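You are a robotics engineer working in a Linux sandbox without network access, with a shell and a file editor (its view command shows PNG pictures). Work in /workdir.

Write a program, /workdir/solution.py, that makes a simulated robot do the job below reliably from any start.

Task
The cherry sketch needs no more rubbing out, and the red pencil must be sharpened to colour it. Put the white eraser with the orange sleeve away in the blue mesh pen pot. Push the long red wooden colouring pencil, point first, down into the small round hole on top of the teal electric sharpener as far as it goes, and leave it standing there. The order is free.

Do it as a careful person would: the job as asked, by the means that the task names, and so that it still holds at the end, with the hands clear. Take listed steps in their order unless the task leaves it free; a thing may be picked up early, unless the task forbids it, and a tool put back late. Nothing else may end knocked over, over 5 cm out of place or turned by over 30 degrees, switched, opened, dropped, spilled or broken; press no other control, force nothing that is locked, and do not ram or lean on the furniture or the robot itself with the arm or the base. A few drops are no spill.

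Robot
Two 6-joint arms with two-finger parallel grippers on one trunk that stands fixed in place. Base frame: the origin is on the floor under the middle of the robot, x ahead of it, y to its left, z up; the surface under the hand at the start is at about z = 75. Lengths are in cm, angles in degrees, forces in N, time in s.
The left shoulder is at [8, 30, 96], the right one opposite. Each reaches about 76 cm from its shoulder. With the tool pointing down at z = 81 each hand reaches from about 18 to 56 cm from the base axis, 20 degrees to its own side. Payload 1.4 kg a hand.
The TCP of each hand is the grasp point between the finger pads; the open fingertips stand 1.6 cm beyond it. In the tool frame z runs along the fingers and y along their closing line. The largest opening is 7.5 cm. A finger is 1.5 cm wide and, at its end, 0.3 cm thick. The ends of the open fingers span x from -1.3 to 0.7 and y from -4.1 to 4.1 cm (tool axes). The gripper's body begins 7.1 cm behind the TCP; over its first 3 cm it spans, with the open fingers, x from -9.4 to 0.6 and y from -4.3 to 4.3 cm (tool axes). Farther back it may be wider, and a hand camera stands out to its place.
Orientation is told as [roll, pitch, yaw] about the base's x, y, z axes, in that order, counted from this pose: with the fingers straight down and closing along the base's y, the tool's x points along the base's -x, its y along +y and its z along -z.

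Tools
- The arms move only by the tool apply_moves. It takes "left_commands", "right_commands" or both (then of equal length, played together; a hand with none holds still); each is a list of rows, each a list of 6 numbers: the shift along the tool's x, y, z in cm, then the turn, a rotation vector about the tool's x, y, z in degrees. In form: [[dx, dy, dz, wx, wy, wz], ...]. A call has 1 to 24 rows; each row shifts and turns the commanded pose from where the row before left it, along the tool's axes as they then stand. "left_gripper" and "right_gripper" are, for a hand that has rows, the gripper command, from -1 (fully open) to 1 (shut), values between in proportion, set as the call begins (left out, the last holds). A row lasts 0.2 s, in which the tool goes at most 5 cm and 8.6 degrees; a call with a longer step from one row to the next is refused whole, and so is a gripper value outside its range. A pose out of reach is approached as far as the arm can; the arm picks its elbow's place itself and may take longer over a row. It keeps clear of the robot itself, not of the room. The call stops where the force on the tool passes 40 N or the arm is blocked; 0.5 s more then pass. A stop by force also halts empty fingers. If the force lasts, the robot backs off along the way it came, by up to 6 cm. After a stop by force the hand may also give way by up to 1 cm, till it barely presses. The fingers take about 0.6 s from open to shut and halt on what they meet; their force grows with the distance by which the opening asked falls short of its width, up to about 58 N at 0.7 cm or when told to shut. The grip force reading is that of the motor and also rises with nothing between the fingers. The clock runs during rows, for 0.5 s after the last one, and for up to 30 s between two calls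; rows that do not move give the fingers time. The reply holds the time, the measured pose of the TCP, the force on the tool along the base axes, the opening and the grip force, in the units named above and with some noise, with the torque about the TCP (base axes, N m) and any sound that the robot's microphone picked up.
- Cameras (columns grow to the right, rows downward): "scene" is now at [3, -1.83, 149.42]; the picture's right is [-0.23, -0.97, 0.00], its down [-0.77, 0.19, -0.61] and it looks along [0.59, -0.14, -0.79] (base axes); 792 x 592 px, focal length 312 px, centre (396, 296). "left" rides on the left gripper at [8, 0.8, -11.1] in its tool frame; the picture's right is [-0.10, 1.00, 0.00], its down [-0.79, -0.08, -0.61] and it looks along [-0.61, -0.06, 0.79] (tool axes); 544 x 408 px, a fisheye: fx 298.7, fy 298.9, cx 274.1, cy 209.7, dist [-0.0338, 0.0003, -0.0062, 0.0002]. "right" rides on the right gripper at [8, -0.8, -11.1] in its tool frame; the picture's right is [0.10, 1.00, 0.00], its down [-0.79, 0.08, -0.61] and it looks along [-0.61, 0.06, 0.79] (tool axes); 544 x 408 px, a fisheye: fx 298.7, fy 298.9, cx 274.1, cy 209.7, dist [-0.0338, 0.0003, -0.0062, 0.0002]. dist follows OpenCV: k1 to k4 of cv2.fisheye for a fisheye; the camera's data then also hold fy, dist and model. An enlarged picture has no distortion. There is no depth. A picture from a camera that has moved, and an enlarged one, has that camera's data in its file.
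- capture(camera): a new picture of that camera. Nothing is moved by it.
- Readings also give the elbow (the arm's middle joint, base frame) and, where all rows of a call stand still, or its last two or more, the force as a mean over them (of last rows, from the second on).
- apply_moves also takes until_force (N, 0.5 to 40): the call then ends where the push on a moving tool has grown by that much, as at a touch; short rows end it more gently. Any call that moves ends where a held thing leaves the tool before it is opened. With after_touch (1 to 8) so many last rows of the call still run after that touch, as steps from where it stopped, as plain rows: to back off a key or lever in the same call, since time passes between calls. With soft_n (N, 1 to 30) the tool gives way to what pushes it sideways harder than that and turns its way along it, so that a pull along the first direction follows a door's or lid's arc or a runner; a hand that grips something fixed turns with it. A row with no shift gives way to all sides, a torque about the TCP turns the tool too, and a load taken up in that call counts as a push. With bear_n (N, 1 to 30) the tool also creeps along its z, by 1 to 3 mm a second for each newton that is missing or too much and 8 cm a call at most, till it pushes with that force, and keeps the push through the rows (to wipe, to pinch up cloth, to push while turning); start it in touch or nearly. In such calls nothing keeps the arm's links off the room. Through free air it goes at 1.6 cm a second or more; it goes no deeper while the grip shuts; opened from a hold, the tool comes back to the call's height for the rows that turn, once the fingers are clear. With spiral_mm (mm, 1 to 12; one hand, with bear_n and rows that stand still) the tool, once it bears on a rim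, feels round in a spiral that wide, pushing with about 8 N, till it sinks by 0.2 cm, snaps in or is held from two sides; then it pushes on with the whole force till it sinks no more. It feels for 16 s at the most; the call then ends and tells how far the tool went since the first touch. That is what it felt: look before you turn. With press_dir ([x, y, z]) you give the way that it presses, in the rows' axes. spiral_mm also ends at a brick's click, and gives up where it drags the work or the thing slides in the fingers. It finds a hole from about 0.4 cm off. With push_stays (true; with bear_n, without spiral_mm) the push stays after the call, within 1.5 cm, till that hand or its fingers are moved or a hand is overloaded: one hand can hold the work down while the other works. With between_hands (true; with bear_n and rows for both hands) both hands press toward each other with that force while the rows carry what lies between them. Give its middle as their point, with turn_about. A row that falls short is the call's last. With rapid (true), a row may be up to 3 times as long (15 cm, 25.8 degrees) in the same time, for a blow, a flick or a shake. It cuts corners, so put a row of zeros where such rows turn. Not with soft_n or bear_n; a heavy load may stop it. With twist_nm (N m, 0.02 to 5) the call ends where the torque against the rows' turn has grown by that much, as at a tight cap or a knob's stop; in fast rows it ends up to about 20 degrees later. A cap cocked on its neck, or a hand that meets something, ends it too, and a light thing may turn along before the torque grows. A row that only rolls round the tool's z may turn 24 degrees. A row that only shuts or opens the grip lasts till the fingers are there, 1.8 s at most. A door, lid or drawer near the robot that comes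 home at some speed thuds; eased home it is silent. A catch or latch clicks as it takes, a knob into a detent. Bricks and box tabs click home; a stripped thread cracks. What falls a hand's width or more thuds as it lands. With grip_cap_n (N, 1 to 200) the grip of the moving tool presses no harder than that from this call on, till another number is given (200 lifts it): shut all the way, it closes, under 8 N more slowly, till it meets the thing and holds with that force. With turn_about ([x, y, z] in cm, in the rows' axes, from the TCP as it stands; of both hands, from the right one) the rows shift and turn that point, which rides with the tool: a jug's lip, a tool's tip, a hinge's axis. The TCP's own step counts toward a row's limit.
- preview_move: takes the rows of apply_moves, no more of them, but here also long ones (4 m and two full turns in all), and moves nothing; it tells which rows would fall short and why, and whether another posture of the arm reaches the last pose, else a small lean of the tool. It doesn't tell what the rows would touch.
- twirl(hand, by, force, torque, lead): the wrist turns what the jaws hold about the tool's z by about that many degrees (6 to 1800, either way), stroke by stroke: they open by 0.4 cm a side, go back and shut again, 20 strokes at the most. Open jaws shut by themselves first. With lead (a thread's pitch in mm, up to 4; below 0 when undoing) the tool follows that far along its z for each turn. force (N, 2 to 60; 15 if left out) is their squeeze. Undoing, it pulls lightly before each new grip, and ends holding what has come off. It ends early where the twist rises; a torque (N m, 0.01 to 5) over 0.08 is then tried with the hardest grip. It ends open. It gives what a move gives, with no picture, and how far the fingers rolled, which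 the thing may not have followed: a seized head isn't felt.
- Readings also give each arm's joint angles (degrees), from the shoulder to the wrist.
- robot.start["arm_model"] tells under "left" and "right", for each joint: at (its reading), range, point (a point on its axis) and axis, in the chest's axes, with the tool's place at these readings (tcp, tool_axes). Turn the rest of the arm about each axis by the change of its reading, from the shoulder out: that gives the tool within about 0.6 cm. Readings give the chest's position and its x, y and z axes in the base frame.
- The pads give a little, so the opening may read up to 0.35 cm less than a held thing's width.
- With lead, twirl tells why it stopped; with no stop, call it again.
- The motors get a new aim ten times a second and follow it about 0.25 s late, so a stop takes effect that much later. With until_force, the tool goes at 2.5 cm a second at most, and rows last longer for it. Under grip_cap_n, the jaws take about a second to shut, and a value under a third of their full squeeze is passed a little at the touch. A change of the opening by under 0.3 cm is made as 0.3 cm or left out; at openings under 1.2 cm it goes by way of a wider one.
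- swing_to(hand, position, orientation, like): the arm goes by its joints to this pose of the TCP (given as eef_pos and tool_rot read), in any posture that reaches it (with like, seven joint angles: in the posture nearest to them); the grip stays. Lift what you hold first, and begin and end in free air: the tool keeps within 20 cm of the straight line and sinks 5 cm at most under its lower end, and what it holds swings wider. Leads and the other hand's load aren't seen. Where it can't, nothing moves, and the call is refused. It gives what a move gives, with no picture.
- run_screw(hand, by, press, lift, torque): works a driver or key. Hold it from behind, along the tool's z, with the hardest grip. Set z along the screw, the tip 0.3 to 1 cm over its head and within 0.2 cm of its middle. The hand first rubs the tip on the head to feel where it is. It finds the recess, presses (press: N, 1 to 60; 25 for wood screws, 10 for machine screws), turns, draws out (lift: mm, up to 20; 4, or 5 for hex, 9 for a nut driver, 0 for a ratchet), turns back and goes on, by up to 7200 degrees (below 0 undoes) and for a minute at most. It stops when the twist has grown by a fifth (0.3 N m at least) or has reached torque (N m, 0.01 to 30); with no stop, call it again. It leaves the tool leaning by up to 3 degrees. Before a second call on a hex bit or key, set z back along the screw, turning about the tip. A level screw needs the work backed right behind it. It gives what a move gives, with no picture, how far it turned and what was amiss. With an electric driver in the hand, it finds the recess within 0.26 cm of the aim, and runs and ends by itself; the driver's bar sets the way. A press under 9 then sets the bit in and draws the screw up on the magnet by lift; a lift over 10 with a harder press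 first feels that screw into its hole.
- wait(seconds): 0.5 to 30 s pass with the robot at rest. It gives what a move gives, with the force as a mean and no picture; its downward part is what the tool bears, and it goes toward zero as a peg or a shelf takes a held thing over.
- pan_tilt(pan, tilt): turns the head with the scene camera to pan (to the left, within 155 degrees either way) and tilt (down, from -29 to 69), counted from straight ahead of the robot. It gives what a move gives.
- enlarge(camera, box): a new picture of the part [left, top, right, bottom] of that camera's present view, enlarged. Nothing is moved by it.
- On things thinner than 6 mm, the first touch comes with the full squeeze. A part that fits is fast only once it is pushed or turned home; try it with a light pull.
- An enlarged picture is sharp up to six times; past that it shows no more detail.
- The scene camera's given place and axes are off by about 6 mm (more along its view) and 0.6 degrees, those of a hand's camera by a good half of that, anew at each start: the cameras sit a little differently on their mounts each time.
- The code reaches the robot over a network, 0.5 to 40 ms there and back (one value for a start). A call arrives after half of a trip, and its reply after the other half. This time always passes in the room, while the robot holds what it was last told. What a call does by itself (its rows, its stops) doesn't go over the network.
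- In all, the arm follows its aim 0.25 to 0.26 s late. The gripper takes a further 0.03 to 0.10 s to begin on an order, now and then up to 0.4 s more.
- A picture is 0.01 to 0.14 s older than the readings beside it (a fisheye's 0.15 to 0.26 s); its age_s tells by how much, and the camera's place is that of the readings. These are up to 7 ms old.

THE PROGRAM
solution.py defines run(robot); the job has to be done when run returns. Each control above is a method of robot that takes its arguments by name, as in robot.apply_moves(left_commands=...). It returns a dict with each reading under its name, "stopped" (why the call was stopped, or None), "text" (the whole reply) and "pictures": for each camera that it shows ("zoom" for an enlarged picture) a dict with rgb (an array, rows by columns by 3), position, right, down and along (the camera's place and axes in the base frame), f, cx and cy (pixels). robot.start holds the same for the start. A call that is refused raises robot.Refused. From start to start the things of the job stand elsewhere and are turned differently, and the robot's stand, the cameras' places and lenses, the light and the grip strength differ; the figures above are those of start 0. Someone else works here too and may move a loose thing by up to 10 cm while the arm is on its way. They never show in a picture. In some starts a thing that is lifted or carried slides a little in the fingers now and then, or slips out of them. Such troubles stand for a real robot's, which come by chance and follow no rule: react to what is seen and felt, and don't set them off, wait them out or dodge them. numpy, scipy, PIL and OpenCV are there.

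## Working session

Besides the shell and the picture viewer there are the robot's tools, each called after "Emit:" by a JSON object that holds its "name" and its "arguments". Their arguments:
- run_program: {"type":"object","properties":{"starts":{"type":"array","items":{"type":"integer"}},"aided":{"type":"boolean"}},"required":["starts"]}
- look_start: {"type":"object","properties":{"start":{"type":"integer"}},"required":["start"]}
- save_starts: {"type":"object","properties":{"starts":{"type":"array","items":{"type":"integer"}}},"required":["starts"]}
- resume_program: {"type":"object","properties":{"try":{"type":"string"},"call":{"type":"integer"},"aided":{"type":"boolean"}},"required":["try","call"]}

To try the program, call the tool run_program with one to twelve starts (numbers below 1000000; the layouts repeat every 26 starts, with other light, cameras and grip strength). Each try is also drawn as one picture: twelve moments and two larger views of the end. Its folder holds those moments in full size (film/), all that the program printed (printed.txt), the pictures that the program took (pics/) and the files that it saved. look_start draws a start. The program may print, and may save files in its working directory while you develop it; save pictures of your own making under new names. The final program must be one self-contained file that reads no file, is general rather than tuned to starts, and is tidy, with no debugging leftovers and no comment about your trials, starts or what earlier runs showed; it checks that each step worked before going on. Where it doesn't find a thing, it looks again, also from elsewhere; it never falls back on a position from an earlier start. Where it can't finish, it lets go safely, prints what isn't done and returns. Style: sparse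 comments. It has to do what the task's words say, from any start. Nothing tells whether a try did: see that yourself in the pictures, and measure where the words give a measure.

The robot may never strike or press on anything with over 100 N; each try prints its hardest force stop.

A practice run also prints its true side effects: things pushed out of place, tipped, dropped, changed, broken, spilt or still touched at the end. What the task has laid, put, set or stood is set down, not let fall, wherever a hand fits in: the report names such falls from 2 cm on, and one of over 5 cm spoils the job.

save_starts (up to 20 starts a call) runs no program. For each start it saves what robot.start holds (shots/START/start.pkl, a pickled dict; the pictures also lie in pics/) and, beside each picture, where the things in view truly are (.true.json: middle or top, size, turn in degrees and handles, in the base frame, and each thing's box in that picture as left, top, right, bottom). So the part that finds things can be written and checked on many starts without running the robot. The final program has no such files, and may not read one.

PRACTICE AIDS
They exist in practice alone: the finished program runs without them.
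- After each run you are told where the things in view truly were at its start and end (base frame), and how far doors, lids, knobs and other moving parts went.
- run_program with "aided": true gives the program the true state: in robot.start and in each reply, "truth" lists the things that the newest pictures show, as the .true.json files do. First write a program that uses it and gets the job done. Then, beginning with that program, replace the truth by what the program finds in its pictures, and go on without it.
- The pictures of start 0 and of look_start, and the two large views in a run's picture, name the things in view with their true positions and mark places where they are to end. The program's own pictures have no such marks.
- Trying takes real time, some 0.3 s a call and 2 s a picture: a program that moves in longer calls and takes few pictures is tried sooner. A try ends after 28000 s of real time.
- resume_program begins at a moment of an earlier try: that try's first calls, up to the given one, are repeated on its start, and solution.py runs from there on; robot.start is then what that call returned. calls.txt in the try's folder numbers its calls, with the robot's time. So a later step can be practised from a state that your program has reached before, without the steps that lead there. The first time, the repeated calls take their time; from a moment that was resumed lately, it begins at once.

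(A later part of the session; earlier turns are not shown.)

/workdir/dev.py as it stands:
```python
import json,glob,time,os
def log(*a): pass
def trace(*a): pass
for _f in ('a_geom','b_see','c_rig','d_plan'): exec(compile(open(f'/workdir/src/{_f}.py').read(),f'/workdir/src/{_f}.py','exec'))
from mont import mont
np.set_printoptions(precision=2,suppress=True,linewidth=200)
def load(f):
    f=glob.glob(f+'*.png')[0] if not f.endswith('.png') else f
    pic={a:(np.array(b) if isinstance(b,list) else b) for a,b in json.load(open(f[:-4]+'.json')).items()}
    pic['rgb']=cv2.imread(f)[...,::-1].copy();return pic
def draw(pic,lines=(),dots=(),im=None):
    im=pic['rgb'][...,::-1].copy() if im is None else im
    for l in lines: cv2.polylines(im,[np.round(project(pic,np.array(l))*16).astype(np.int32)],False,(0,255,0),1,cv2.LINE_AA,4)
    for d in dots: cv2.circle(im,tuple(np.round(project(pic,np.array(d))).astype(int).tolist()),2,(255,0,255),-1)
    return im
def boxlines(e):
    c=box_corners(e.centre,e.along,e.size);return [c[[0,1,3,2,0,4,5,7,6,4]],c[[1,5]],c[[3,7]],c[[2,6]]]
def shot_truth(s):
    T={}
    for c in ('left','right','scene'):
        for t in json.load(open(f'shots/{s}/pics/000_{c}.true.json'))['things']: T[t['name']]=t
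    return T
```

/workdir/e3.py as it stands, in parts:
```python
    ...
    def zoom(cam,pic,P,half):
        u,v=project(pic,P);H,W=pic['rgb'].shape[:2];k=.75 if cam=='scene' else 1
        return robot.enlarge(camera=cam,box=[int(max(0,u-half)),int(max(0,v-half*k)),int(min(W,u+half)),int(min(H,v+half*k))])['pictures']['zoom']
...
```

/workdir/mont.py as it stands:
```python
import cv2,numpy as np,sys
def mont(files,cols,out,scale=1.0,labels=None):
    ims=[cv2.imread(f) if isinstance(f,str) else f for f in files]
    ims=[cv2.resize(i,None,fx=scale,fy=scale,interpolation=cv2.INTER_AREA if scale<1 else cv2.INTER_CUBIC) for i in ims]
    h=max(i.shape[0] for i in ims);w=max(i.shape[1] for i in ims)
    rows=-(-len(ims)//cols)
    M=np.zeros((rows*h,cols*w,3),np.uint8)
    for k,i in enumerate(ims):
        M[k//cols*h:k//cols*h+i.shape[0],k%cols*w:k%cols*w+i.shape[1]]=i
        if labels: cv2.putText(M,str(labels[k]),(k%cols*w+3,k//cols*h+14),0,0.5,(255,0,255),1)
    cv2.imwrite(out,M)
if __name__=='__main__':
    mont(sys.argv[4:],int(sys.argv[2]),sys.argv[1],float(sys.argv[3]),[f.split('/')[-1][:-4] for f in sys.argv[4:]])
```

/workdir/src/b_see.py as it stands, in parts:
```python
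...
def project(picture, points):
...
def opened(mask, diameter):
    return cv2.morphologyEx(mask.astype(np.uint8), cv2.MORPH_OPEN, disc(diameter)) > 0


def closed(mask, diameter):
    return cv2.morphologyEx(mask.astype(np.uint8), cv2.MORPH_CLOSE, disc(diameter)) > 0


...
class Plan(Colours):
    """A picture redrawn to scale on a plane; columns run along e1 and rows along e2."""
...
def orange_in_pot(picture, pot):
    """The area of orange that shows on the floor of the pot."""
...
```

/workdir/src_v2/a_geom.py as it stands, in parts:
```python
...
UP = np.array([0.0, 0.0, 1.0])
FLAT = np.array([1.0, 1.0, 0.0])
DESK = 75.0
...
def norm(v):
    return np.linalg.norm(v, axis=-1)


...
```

```bash
cd /workdir && cat src/c_rig.py src/d_plan.py
```

```text
# ---------------------------------------------------------------- moving

EMPTY_GRIP = 0.15


class Room:
    """What is known to stand and lie on the desk."""

    def __init__(self):
        self.pot = None
        self.sharpener = None
        self.pencil_stands = False
        self.clutter = self.cord = np.empty((0, 3))
        self.blind_views = []  # directions of view in which a thing failed to show
        self.eye = None
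        self.front = None

    @property
    def middle(self):
        """A place on the desk that both arms reach, away from its edge."""
        return np.array([np.clip(self.front + 11, 46, 52), -2.0, DESK])

    def shift(self, by):
        self.clutter, self.cord = self.clutter + by, self.cord + by
        if self.pot is not None:
            self.pot = self.pot + by
        if self.sharpener:
            self.sharpener = self.sharpener._replace(mouth=self.sharpener.mouth + by)

    def gaps(self, centres, radii, without=None):
        """The distance of each ball from the nearest standing thing."""
        gap = np.full(centres.shape[:-1], 50.0)
        if self.pot is not None and without != "pot":
            gap = np.minimum(gap, drum_distance(centres, self.pot, POT_RADIUS, POT_HEIGHT))
        if self.sharpener:
            mouth, facing = self.sharpener
            along, across = (centres - mouth) @ facing, np.abs((centres - mouth) @ np.cross(UP, facing))
            body = outside(np.abs(along + 1.8) - 5.5, across - 4.2, centres[..., 2] - DESK - 8.6)
            tray = outside(np.abs(along - 4) - 1.5, across - 2, centres[..., 2] - DESK - 4.6)
            gap = np.minimum.reduce([gap, body, tray, drum_distance(centres, mouth, 3.0, SHARPENER_HEIGHT)])
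            if self.pencil_stands:
                gap = np.minimum(gap, drum_distance(centres, mouth, 1.5, SHARPENER_HEIGHT + STANDING_LENGTH))
        return gap - radii

    def clutter_without(self, bar):
        return self.clutter[bar_distance(self.clutter, bar) > max(bar.size[1:]) / 2 + 1.0]

    def clutter_gaps(self, centres, radii, apart_from=None):
        """The distance of each ball from the low things on the desk."""
        cells = self.clutter_without(apart_from) if apart_from else self.clutter
        return cKDTree(cells).query(centres, distance_upper_bound=8)[0] - radii - 0.5

    def cord_near(self, bar, within):
        return self.cord[bar_distance(self.cord, bar) < within]

    def cord_gaps(self, bar, p, r, opening):
        """For poses at a bar, how far the cord keeps from the space that the closing fingers sweep."""
        x, y, z = np.moveaxis((self.cord_near(bar, 7) - p[:, None]) @ r, -1, 0)
        depth = FINGERTIP[2] - z
        gaps = outside(x - 0.7, -0.76 * (x + 0.7 + 0.85 * depth), np.abs(y) - opening / 2 - 0.4, -depth)
        return gaps.min(-1, initial=9)


class Arm:
    """One arm: its readings, the pose last commanded, and moves that keep clear of the room."""

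    def __init__(self, robot, readings, room, name):
        self.robot, self.readings, self.room, self.name = robot, readings, room, name
        self.aim = self.pose
        self.opening = FULL_OPENING
        self.shut = False
        self.held = None
        self.partner = None
        self.failed_grasps = []
        self.sag = 0.0  # how much lower than read the fingers are, as felt on the desk

    @property
    def pose(self):
        rot = Rotation.from_euler("xyz", self.readings[self.name + "_tool_rot"], degrees=True)
        return np.array(self.readings[self.name + "_eef_pos"]), rot.as_matrix() @ np.diag([-1.0, 1, -1])

    @property
    def height(self):
        return self.pose[0][2]

    @property
    def lag(self):
        return self.height - self.aim[0][2]

    @property
    def width(self):
        return self.readings[self.name + "_gripper_width"]

    def balls(self, q=None):
        q = joints(self.name, *self.pose)[0] if q is None else q
        return arm_balls(self.name, q, self.opening, self.held)

    def play(self, poses, **options):
        """Sends the arm through the poses."""
        for first in range(0, len(poses), 24):
            chunk = poses[first:first + 24]
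            rows = [[*(r0.T @ (p - p0)), *Rotation.from_matrix(r0.T @ r).as_rotvec(degrees=True)]
                    for (p0, r0), (p, r) in zip([self.aim, *chunk], chunk)]
            reply = self.robot.apply_moves(**{self.name + "_commands": np.round(rows, 4).tolist()}, **options)
            self.readings.update(reply)
            self.aim = chunk[-1]
            trace(self, reply, options)  #DBG
            fell_short = reply["stopped"] or "out of reach" in reply["text"]
            if fell_short:
                self.relax()
            if self.held and self.width < EMPTY_GRIP:
                raise Trouble("the %s hand has lost what it held" % self.name)
            if fell_short:
                if norm(self.pose[0] - poses[-1][0]) > 2.0:
                    raise Trouble("the %s arm did not get where it was sent" % self.name)
                return

    def relax(self):
        """Makes the pose that the arm is in its commanded pose."""
        self.aim = self.pose
        position, orientation, like = (self.readings[self.name + k] for k in ("_eef_pos", "_tool_rot", "_joint angles"))
        with suppress(self.robot.Refused):
            self.readings.update(self.robot.swing_to(hand=self.name, position=position, orientation=orientation,
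                                                     like=like))
            log('   relax', self.name, self.pose[0] - self.aim[0])  #DBG

    def slide(self, p, r=None, step=1.5):
        """Moves the commanded pose along a straight line, as far as the joints allow, and lets the arm come to rest."""
        p0, r0 = self.aim
        spin = Rotation.from_matrix(r0.T @ (r0 if r is None else r)).as_rotvec()
        shares = np.linspace(0, 1, 41)
        spare = joints(self.name, p0 + np.outer(shares, p - p0),
                       r0 @ Rotation.from_rotvec(np.outer(shares, spin)).as_matrix())[1]
        share = shares[np.minimum.accumulate(spare) > min(-3.0, spare[0] - 0.3)][-1]
        if share < 1: log('   slide clipped', share, spare[0])  #DBG
        count = int(share * max(norm(p - p0) / step, np.degrees(norm(spin)) / 4)) + 1
        shares = [*(share * np.arange(1, count + 1) / count), share]
        self.play([(p0 + (p - p0) * t, r0 @ Rotation.from_rotvec(spin * t).as_matrix()) for t in shares])

    def shift(self, by, step=1.5):
        self.slide(self.aim[0] + by, step=step)

    def settle(self, p, within, tries=4):
        """Brings the measured pose to p, against the sag and friction of the joints."""
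        for _ in range(tries):
            miss = p - self.pose[0]
            if norm(miss * [1, 1, 0.4]) < within:
                return
            lead = self.aim[0] + miss - p
            self.slide(p + lead * min(1.0, 2.2 / max(norm(lead), 1e-6)))

    def lower(self, expected, doubt, wary=0.0):
        """Goes straight down until the hand is held up, with care from doubt + wary above the expected height on.

        Returns how far above the expected height the hand stopped.
        """
        line, free_lag = self.pose[0], 0.5
        for _ in range(20):
            before = self.height
            if before < expected - doubt - 0.5:
                break
            step = np.clip(before - expected - wary - 0.8, 0.7, 1.6)
            free = self.lag < free_lag + 0.4
            self.shift(0.6 * free * (line - self.pose[0]) * FLAT - UP * step, 0.6)
            press = 1.1 if self.height < expected + doubt + wary else 1.8
            if before - self.height > 0.7 * step:
                free_lag = max(0.5, self.lag)
            elif before - self.height < 0.25 and self.lag > free_lag + press or self.lag > 4:
                break
        self.shift(UP * max(0.0, self.lag - free_lag - 0.3))
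        log('   lower: off', round(self.height - expected, 2))  #DBG
        return self.height - expected

    def feel_in(self):
        """Pushes the held pencil down while feeling round for the way in."""
        rows, down = {self.name + "_commands": [[0.0] * 6] * 3}, (-self.aim[1][2]).round(3).tolist()
        self.readings.update(self.robot.apply_moves(**rows, bear_n=10, spiral_mm=6, press_dir=down))
        trace(self, self.readings, {})  #DBG
        self.relax()

    def grip(self, opening):
        self.held, self.shut = None, opening == 0
        self.play([self.aim] * 4, **{self.name + "_gripper": float(1 - 2 * opening / FULL_OPENING)})
        self.opening = max(opening, self.width)

    def clearance(self, q):
        """For each row of joint angles, the least distance to desk, standing things and other arm."""
        centres, radii = self.balls(q)
        gap = np.minimum(self.room.gaps(centres, radii), centres[..., 2] - radii - DESK).min(-1)
        other = self.partner.balls()
        return np.minimum(gap, [ball_gap((c, radii), other) for c in centres])

    def route(self, start, goal):
        """A clear chain of joint angles from start to goal."""
        def filled(stops):
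            counts = [int(np.abs(b - a).max() / 3) + 2 for a, b in zip(stops, stops[1:])]
            return np.vstack([np.linspace(a, b, n) for a, b, n in zip(stops, stops[1:], counts)])

        def raised(q, height):
            p, r, _ = chain(self.name, q)
            higher, spare = joints(self.name, p + UP * height, r)
            return higher if spare > 0 else q - [0, 1.2 * height, 0, 0, 0, 0]

        heights = sorted(((a, b) for a in (0, 4, 8, 13, 20) for b in (0, 4, 8, 13, 20)), key=sum)
        options = [[start, raised(start, a), raised(goal, b), goal] for a, b in heights]
        rng = np.random.default_rng(0)
        for _ in range(120):
            middle = raised((start + goal) / 2, 10) + rng.normal(0, 18, 6)
            middle = np.clip(middle, JOINT_LOW + [10, 10, 45, 18, 18, 10], JOINT_HIGH - 18)
            options.append([start, raised(start, rng.uniform(0, 10)), middle, raised(goal, rng.uniform(0, 10)), goal])
        ends = self.clearance(np.array([start, goal]))
        best, best_excess = None, -3.0
        for stops in options:
            path = filled(stops)
            tcp = chain(self.name, path)[0]
            needed = np.minimum.reduce([np.full(len(path), 3.5), ends[0] - 0.3 + 0.2 * norm(tcp - tcp[0]),
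                                        ends[1] - 0.3 + 0.2 * norm(tcp - tcp[-1])])
            gap = self.clearance(path)
            excess = (gap - needed).min()
            if excess >= 0:
                return path
            if excess > best_excess and gap.min() > min(1.5, ends.min() - 0.3):
                best, best_excess = path, excess
        if best is None:
            raise Trouble("no clear way for the %s arm" % self.name)
        return best

    def travel(self, p, r):
        """Goes to a pose by a clear way, starting and ending gently."""
        path = self.route(joints(self.name, *self.aim)[0], joints(self.name, p, r)[0])
        tcp, tool, _ = chain(self.name, path)
        spins = Rotation.from_matrix(np.swapaxes(tool[:-1], 1, 2) @ tool[1:]).magnitude()
        pace = 0.75 if self.held else 1.0
        effort = np.r_[0, np.cumsum(np.maximum(norm(np.diff(tcp, axis=0)) / 4, np.degrees(spins) / 7) / pace + 1e-6)]
        count = int(effort[-1]) + 3
        speed = np.minimum(1, (np.minimum(np.arange(count), np.arange(count)[::-1]) + 0.5) / 2)
        marks = effort[-1] * np.cumsum(speed) / speed.sum()
        tcp, tool, _ = chain(self.name, np.stack([np.interp(marks, effort, column) for column in path.T], -1))
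        self.play([*zip(tcp, tool), (tcp[-1], tool[-1])])

    def park(self):
        """Takes the arm aside, out of the scene camera's view of the desk."""
        p, r, _ = chain(self.name, np.array([28.0 * SIDE[self.name], 8, 105, 47, 0, 0]))
        if norm(p - self.aim[0]) > 1:
            self.travel(p, r)
        if norm(self.pose[0] - self.aim[0]) > 2:
            self.relax()


# ---------------------------------------------------------------- planning

Goal = namedtuple("Goal", "cost position axes")
Grasp = namedtuple("Grasp", "cost position axes arm opening held")

GIVER_OFFSET, TAKER_OFFSET = 4.3, -2.0
TAKER_ALONG = np.array([np.cos(np.radians(35)), 0, np.sin(np.radians(35))])
TAKER_HOLD = Bar(-0.5 * Z - TAKER_OFFSET * TAKER_ALONG, TAKER_ALONG, PENCIL_SIZE, Z)
TAKER_OPENING = 4.5
BACK_OFF = np.array([0.2, 0.0, -1.0])
WITHDRAWAL = 8.0


def risk(arm, p, r, opening, held=None, wanted=3.0, without=None):
    """For each pose, a cost that grows near the joints' limits and near things; infinite where it cannot be."""
    q, spare = joints(arm.name, p, r)
    cost = np.full(len(q), np.inf)
    good = spare > 2
    if good.any():
        centres, radii = arm_balls(arm.name, q[good], opening, held)
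        over_desk = (centres[..., 2] - radii - DESK)[:, FINGER_BALLS:].min(-1)
        gap = np.minimum(arm.room.gaps(centres, radii, without).min(-1), over_desk)
        strain = np.maximum(0, 14 - spare[good]) / 3 + np.maximum(0, 62 - q[good, 2]) / 8
        cost[good] = np.where(gap > 0.5, strain + 0.7 * np.maximum(0, wanted - gap) ** 2, np.inf)
    return cost


def blind_cost(room, views):
    return sum(3.0 * (angle(views, blind) < 12) for blind in room.blind_views)


def cheapest(cost):
    order = np.argsort(cost)
    return order[np.isfinite(cost[order])]


def best_goal(cost, p, r):
    k = np.argmin(cost)
    return Goal(cost[k], p[k], r[k]) if np.isfinite(cost[k]) else None


def cost_of(goal, otherwise):
    return min(goal.cost, otherwise) if goal else otherwise


def desk_grasps(arm, bar, opening, offsets, sides=(0, 180), skews=(0,), tilts=(0,), near=None):
    """Ways to take a lying bar, the best first. Offsets run along the bar from its middle."""
    offset, side, skew, tilt, lean = grid(offsets, sides, skews, tilts, np.arange(-35.0, 56, 5))
    camera_side = turn(UP, side) @ bar.along
    square = leaning(camera_side, lean)
    r = turn(turn(UP, side + skew) @ bar.along, tilt) @ turn(UP, skew) @ square
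    rise = 0.65 * np.abs(np.sin(np.radians(lean))) + opening / 2 * np.abs(np.sin(np.radians(tilt)))
    pads = camera_side * (0.018 * lean - 0.27)[:, None]
    p = (bar.centre + np.outer(offset, bar.along) - pads) * FLAT + np.outer(DESK + rise, UP) - r @ FINGERTIP
    cost = ((lean - 12) / 22) ** 2 + (skew / 9) ** 2 + (tilt / 7) ** 2 + (offset - offsets[0]) ** 2
    cost = cost + risk(arm, p, r, opening) + 0.3 * risk(arm, p + 6 * UP, r, opening)
    good = np.isfinite(cost)
    centres, radii = tool_balls(arm.name, p[good], r[good], opening)
    cost[good] += 4 * np.maximum(0, 0.7 - arm.room.clutter_gaps(centres, radii, bar).min(-1, initial=9))
    cost[good] += np.minimum(30 * np.maximum(0, 0.9 - arm.room.cord_gaps(bar, p[good], r[good], opening)) ** 2, 30)
    cost += blind_cost(arm.room, bar.centre - p - 3 * UP - r @ camera_place(arm.name))
    for failed in arm.failed_grasps:
        cost += 2 * (turn_size(failed, r) < 14)
    if near:
        cost += turn_size(near.axes, r) / 4
    return [Grasp(cost[k], p[k], r[k], arm, opening, in_hand(bar, p[k], square[k])) for k in cheapest(cost)[:12]]


def plan_eraser_grasp(arms, eraser, near=None):
    """A grasp from which the eraser can go into the pot, or else one that can bring it nearer."""
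    across, lengthwise = [], []
    for arm in arms:
        for spare, cost in ((3.4, 0), (2.2, 1.5)):
            found = desk_grasps(arm, eraser, eraser.size[1] + spare, (0, -1, 1), (0, 180),
                                (-18, -9, 0, 9, 18), (-14, 0, 14), near)
            across += [g._replace(cost=g.cost + cost) for g in found[:3]]
        found = desk_grasps(arm, eraser, FULL_OPENING, (0,), (90, 270), (-8, 0, 8), near=near)
        lengthwise += [g._replace(cost=g.cost + 9) for g in found[:1]]
    across = [g._replace(cost=g.cost + cost_of(plan_release(g.arm, g.held), 8)) for g in across]
    return min(across + lengthwise, key=lambda g: g.cost, default=None)


def plan_pencil_grasp(arms, pencil, near=None):
    """A grasp that serves for inserting, or else for handing over, or else for bringing the pencil nearer.

    Where the cord leaves no room for one, the fingers only straddle an end of the pencil, and nothing is held.
    """
    options = []
    for arm in arms:
        for opening, cost in ((3.6, 0), (2.4, 1.5)):
            for grasp in desk_grasps(arm, pencil, opening, (-1.5, -3, 0), near=near):
                options.append(grasp._replace(cost=grasp.cost + cost + cost_of(plan_insertion(arm, grasp.held), 15)))
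            for grasp in desk_grasps(arm, pencil, opening, (GIVER_OFFSET, 5.2, 3.4), near=near)[:1]:
                later = 2 + cost_of(plan_insertion(arm.partner, TAKER_HOLD), 13)
                options.append(grasp._replace(cost=grasp.cost + cost + later))
            for grasp in desk_grasps(arm, pencil, opening, (0, -2, 2, -4, -6), skews=(-10, 0, 10), near=near)[:1]:
                options.append(grasp._replace(cost=grasp.cost + cost + 15))
        if len(arm.room.cord_near(pencil, 2.0)):
            for end in (7.8, -7.6):
                for grasp in desk_grasps(arm, pencil, 2.0, (end,), near=near)[:1]:
                    options.append(grasp._replace(cost=grasp.cost + 12, held=None))
    return min(options, key=lambda g: g.cost, default=None)


def plan_first_look(grasp):
    """A place above all that stands on the desk from which the hand's camera sees the place of the grasp."""
    arm, target = grasp.arm, grasp.position * FLAT + UP * (DESK + 0.5)
    height, back, inward = grid(np.arange(6.0, 19), np.arange(0.0, 14), np.arange(0.0, 11, 2))
    p = grasp.position + np.outer(height, UP) + np.outer(back, unit(grasp.axes[:, 0] * FLAT))
    p += np.outer(inward, unit((shoulder(arm.name) - target) * FLAT))
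    r = np.broadcast_to(grasp.axes, (len(p), 3, 3))
    camera = p + grasp.axes @ camera_place(arm.name)
    off_axis = angle(target - camera, grasp.axes @ CAMERA_AXIS)
    hidden = arm.room.gaps(np.linspace(target, camera, 16)[2:], 1.0).min(0) < 0
    cost = risk(arm, p, r, grasp.opening, wanted=4.5) + np.maximum(height / 3, 15 - height) + back / 8 + inward / 5
    cost += np.maximum(0, off_axis - 20) / 3 + 10 * hidden + blind_cost(arm.room, target - camera)
    return p[np.argmin(cost)]


def plan_rest(arm):
    """A pose that lays the held thing on a free patch in the middle of the desk."""
    x, y, azimuth = grid(np.arange(-6.0, 9, 2), np.arange(-20.0, 21, 2.5), np.arange(0, 360, 15.0))
    centre = arm.room.middle + np.stack([x, y, np.full(len(x), arm.held.size[2] / 2)], -1)
    p, r = pose_for(arm.held, centre, heading(azimuth), -UP)
    p = p + np.outer(np.maximum(0, DESK + 0.3 - (p + r @ FINGERTIP)[:, 2]), UP)
    cost = (x ** 2 + y ** 2) / 50 + risk(arm, p, r, arm.width + 2, wanted=5) + risk(arm, p + 6 * UP, r, arm.width)
    if arm.held.size == PENCIL_SIZE:
        cost += ((azimuth - 180) / 40) ** 2
    good = np.isfinite(cost)
    centres, radii = tool_balls(arm.name, p[good], r[good], arm.width + 2, arm.held)
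    standing = arm.room.gaps(centres, radii).min(-1, initial=9)
    lying = np.minimum(arm.room.clutter_gaps(centres, radii), cKDTree(arm.room.cord).query(centres)[0] - radii)
    lying = lying.min(-1, initial=9)
    cost[good] += 2 * np.maximum(0, 4 - standing) ** 2 + np.maximum(0, 3 - lying) ** 2
    return best_goal(cost, p, r)


def plan_release(arm, held):
    """The pose that has the eraser deepest in the pot while the opened fingers keep off its wall; or None."""
    opening = held.size[0 if abs(held.along[1]) > 0.7 else 1] + 0.8
    lean, shift, depth = grid(np.arange(-10.0, 51, 5), np.arange(-2.5, 2.6, 0.2), np.arange(1.0, 5.1, 0.33))
    r = leaning(X, lean)
    p = np.outer(shift, X) - np.outer(depth, UP) - r @ FINGERTIP
    centres, radii = tool_balls(arm.name, p, r, opening, held)
    beside = np.abs(norm(centres * FLAT) - POT_RADIUS + POT_RIM / 2) - POT_RIM / 2
    wall = (outside(beside, centres[..., 2]) - radii).min(-1)
    worth = np.where(wall > 0.5, depth + 4 * np.minimum(wall, 0.9), -np.inf)
    best = [k for k in (np.argmax(np.where(lean == value, worth, -np.inf)) for value in set(lean)) if worth[k] > 0]
    if not best:
        return None
    k, azimuth = grid(best, np.arange(0, 360, 10.0))
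    p, r = arm.room.pot + carried(turn(UP, azimuth), p[k]), turn(UP, azimuth) @ r[k]
    cost = risk(arm, p, r, opening, without="pot") + 0.3 * risk(arm, p + 8 * UP, r, opening, without="pot")
    cost += angle(heading(azimuth), shoulder(arm.name) * FLAT - arm.room.pot * FLAT) / 150 + (7.5 - worth[k])
    return best_goal(cost, p, r)


def withdrawn(p, r):
    return p - WITHDRAWAL * unit(r[..., 2] * FLAT) + UP


def insertion_goals(arm, held):
    """Poses that have the held pencil upright with its point at the mouth, in the scene camera's sight; best first."""
    mouth = arm.room.sharpener.mouth
    p, r = pose_for(held, mouth + UP * PENCIL_LENGTH / 2, -UP, heading(np.arange(0, 360, 10.0)))
    deep = p - BORE_DEPTH * UP
    cost = risk(arm, p + 4 * UP, r, 1.0) + risk(arm, deep - UP, r, 5.0) + risk(arm, withdrawn(deep, r), r, 5.0)
    good = np.isfinite(cost)
    if good.any():
        q, spare = joints(arm.name, p[good] + UP, r[good])
        seen = sight_gap(arm.room.eye, [mouth, mouth + 4 * UP, mouth + 7 * UP], *arm_balls(arm.name, q, 1.0))
        cost[good] += np.where(seen > 0.3, 2 * np.maximum(0, 2 - seen), np.inf) + np.maximum(0, 30 - spare) / 15
    return [Goal(cost[k], p[k], r[k]) for k in cheapest(cost)]


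def plan_insertion(arm, held):
    return next(iter(insertion_goals(arm, held)), None)


def plan_handover(giver):
    """The giver's pose for passing the pencil on, and the taker's way of coming at it; or None."""
    taker = giver.partner
    x, y, z, azimuth, dip, roll = grid((-4.0, 0.0, 4.0), (-3.0, 4.0, 11.0), (10.0, 13.0, 16.0, 20.0),
                                       np.arange(0, 360, 15.0), (0, 15, 30, 45), np.arange(-120, 121, 15.0))
    centre = giver.room.middle + np.stack([x, y, z], -1)
    along = heading(azimuth) * np.cos(np.radians(dip))[:, None] - np.outer(np.sin(np.radians(dip)), UP)
    down = carried(turn(along, roll), axes(-UP, along)[..., 0])
    p, r = pose_for(giver.held, centre, along, down)
    from_edge = centre[:, 0] - np.abs(along[:, 0]) * PENCIL_LENGTH / 2 - giver.room.front
    base = np.where(joints(giver.name, p, r)[1] > 6, z / 5 + np.maximum(0, 10 - from_edge) / 3, np.inf)
    k, twist = grid(cheapest(base), (-100, -80, 80, 100))
    side = carried(turn(along[k], twist), down[k])
    p2, r2 = pose_for(TAKER_HOLD, centre[k], along[k], side)
    kept = joints(taker.name, p2, r2)[1] > 6
    k, side, p2, r2 = k[kept], side[kept], p2[kept], r2[kept]
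    cost = base[k] + risk(giver, p[k], r[k], 3.0, giver.held, 5) + risk(taker, p2, r2, TAKER_OPENING, wanted=5)
    cost += risk(taker, p2 + 7 * r2 @ BACK_OFF, r2, TAKER_OPENING, wanted=5)
    cost += risk(giver, p[k] - 5 * r[k][..., 2], r[k], 3.0)
    best, best_cost = None, np.inf
    for i in cheapest(cost)[:300]:
        gap = ball_gap(arm_balls(giver.name, joints(giver.name, p[k[i]], r[k[i]])[0], 3.0),
                       arm_balls(taker.name, joints(taker.name, p2[i], r2[i])[0], TAKER_OPENING))
        total = cost[i] + 2 * max(0, 3.5 - gap)
        if gap > 1.8 and total < best_cost:
            best, best_cost = (p[k[i]], r[k[i]], side[i]), total
    return best


def plan_watch(arm, goal):
    """A pose from which the hand's camera sees the other hand insert, from another side than the scene camera."""
    mouth, eye, inserter = arm.room.sharpener.mouth, arm.room.eye, arm.partner.name
    deep = goal.position - BORE_DEPTH * UP
    others = [arm_balls(inserter, joints(inserter, p, goal.axes)[0], 5.0)
              for p in (goal.position + UP, deep, withdrawn(deep, goal.axes))]
    azimuth, rise, distance, swing, nod = grid(np.arange(0, 360, 8.0), (20, 24, 28, 34, 42), (27, 32, 38, 45, 52),
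                                               (-22, -8, 0, 8, 22), (0, 12))
    camera = mouth + distance[:, None] * (heading(azimuth) * np.cos(np.radians(rise))[:, None]
                                          + np.outer(np.sin(np.radians(rise)), UP))
    r = leaning(heading(azimuth + swing), 75.0 - rise + nod)
    p = camera - r @ camera_place(arm.name)
    alike = np.abs(heading(azimuth) @ unit((eye - mouth) * FLAT))
    cost = np.where(alike < 0.8, 8 * alike ** 2, np.inf) + ((rise - 34) / 8) ** 2 + (swing / 15) ** 2 + distance / 10
    cost += nod / 12 + risk(arm, p, r, FULL_OPENING, wanted=5)
    low = [mouth, mouth + 4 * UP, mouth + 7 * UP]
    whole = low + [mouth + STANDING_LENGTH * UP]
    for k in cheapest(cost)[:400]:
        centres, radii = own = arm_balls(arm.name, joints(arm.name, p[k], r[k])[0], FULL_OPENING)
        if (min(ball_gap(own, other) for other in others) > 4.5 and segment_distance(centres, *whole[::3]).min() > 8
                and sight_gap(eye, whole, *own) > 1.5 and sight_gap(camera[k], low, *others[0]) > 1.2
                and sight_gap(camera[k], whole, centres[:FINGER_BALLS], radii[:FINGER_BALLS]) > 1.0):
            return Goal(cost[k], p[k], r[k])
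    return None


def plan_watched_insertion(arm):
    """The poses of the inserting hand and of the watching hand; or None."""
    pairs = [(goal, plan_watch(arm.partner, goal)) for goal in insertion_goals(arm, arm.held)[:6]]
    return min((pair for pair in pairs if pair[1]), key=lambda pair: pair[0].cost + pair[1].cost / 2, default=None)
```

```bash
cd /workdir && cat t54.py && sed -n '/^def orange_in_pot/,/^def /p' src/b_see.py; timeout 500 python3 t54.py 2>&1 | tail -30
```

```text
from dev import *
import re
def vec(s): return np.array([float(v) for v in re.findall(r'-?\d+\.?\d*',s)])
res=[]
for d in sorted(glob.glob('runs/02[1236]_*')+glob.glob('runs/03*')):
    if not os.path.exists(d+'/log.txt'): continue
    L=[l for l in open(d+'/log.txt') if l.startswith('orange in pot [')]
    Z=[load(f) for f in sorted(glob.glob(d+'/pics/*zoom.png')) if json.load(open(f[:-4]+'.json'))['position'][2]>130]
    seen=vec(L[0].split(']')[0]); last=vec(L[-1].split(']')[0])
    for pot,zs,old in ((seen,Z,L[0]),(last,Z[::-1],L[-1])):
        z=[z for z in zs if z['f']>1200 and norm(project(z,pot-5*UP)-np.array(z['rgb'].shape[1::-1])/2)<60][0]
        res.append((float(old.split()[-1]),orange_in_pot(z,pot)))
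o=np.array(res);print(o[o[:,0]<1].max(0),o[o[:,0]>=1].min(0),np.sort(o[o[:,0]>=1][:,1])[:8],len(o))
def orange_in_pot(picture, pot):
    """The area of orange that shows on the floor of the pot."""
    floor = Plan(picture, pot * FLAT + UP * (DESK + 1.5), (5.5, 5.5), 0.04)
    orange = opened(closed(floor.orange, 0.4 / floor.cell), 0.3 / floor.cell)
    if not orange.any() or norm(np.median(floor.points[orange], 0) - floor.centre) > POT_RADIUS - 0.4:
        return 0.0
    return orange.sum() * floor.cell ** 2


def find_pot(picture, centre, half, height_doubt=0.2):
[0. 0.] [3.72 0.  ] [0.   0.   3.71 4.4  4.59 4.66 4.81 4.85] 124
```

```bash
cd /workdir && cat > t55.py <<'EOF'
from dev import *
import re
def vec(s): return np.array([float(v) for v in re.findall(r'-?\d+\.?\d*',s)])
for d in sorted(glob.glob('runs/02[1236]_*')+glob.glob('runs/03*')):
    if not os.path.exists(d+'/log.txt'): continue
    L=[l for l in open(d+'/log.txt') if l.startswith('orange in pot [')]
    F=[f for f in sorted(glob.glob(d+'/pics/*zoom.png')) if json.load(open(f[:-4]+'.json'))['position'][2]>130]
    last=vec(L[-1].split(']')[0])
    out=[]
    for f in F[::-1][:8]:
        z=load(f)
        if z['f']>1200 and norm(project(z,last-5*UP)-np.array(z['rgb'].shape[1::-1])/2)<60:
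            out.append((f.split('/')[-1],round(z['f']),round(orange_in_pot(z,last),1)))
    if out and out[0][2]<1: print(d,L[-1].strip(),out)
EOF
timeout 500 python3 t55.py
```

```text
runs/021_start52 orange in pot [40.89 -22.29 84.86] 8.10 [('173_zoom.png', 2977, 0.0)]
runs/031_start5017 orange in pot [50.04 -28.00 85.01] 14.67 [('133_zoom.png', 3159, 0.0)]
```

```bash
cd /workdir && cat > t56.py <<'EOF'
from dev import *
ims=[]
for f,pot in (('runs/021_start52/pics/173_zoom.png',[40.89,-22.29,84.86]),('runs/031_start5017/pics/133_zoom.png',[50.04,-28.00,85.01])):
    z=load(f); pot=np.array(pot)
    floor = Plan(z, pot * FLAT + UP * (DESK + 1.5), (5.5, 5.5), 0.04)
    orange = opened(closed(floor.orange, 0.4 / floor.cell), 0.3 / floor.cell)
    print(f, z['rgb'].shape, orange.sum()*floor.cell**2, orange.any() and np.median(floor.points[orange],0)-floor.centre)
    im=cv2.resize(z['rgb'],(500,500)); m=cv2.resize((orange*255).astype(np.uint8),(500,500))
    ims.append(np.hstack([im,np.dstack([m]*3)]))
cv2.imwrite('v/t56.png',np.vstack(ims)[...,::-1])
EOF
python3 t56.py; ls runs/021_start52/pics | tail -5; ls runs/031_start5017/pics | tail -5
```

```text
runs/021_start52/pics/173_zoom.png (592, 792, 3) 17.7328 [-4.68 -0.36  0.  ]
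runs/031_start5017/pics/133_zoom.png (592, 792, 3) 16.3616 [ 3.16 -1.88  0.  ]
190_zoom.png
192_zoom.json
192_zoom.png
193_zoom.json
193_zoom.png
133_zoom.png
134_zoom.json
134_zoom.png
135_zoom.json
135_zoom.png
```

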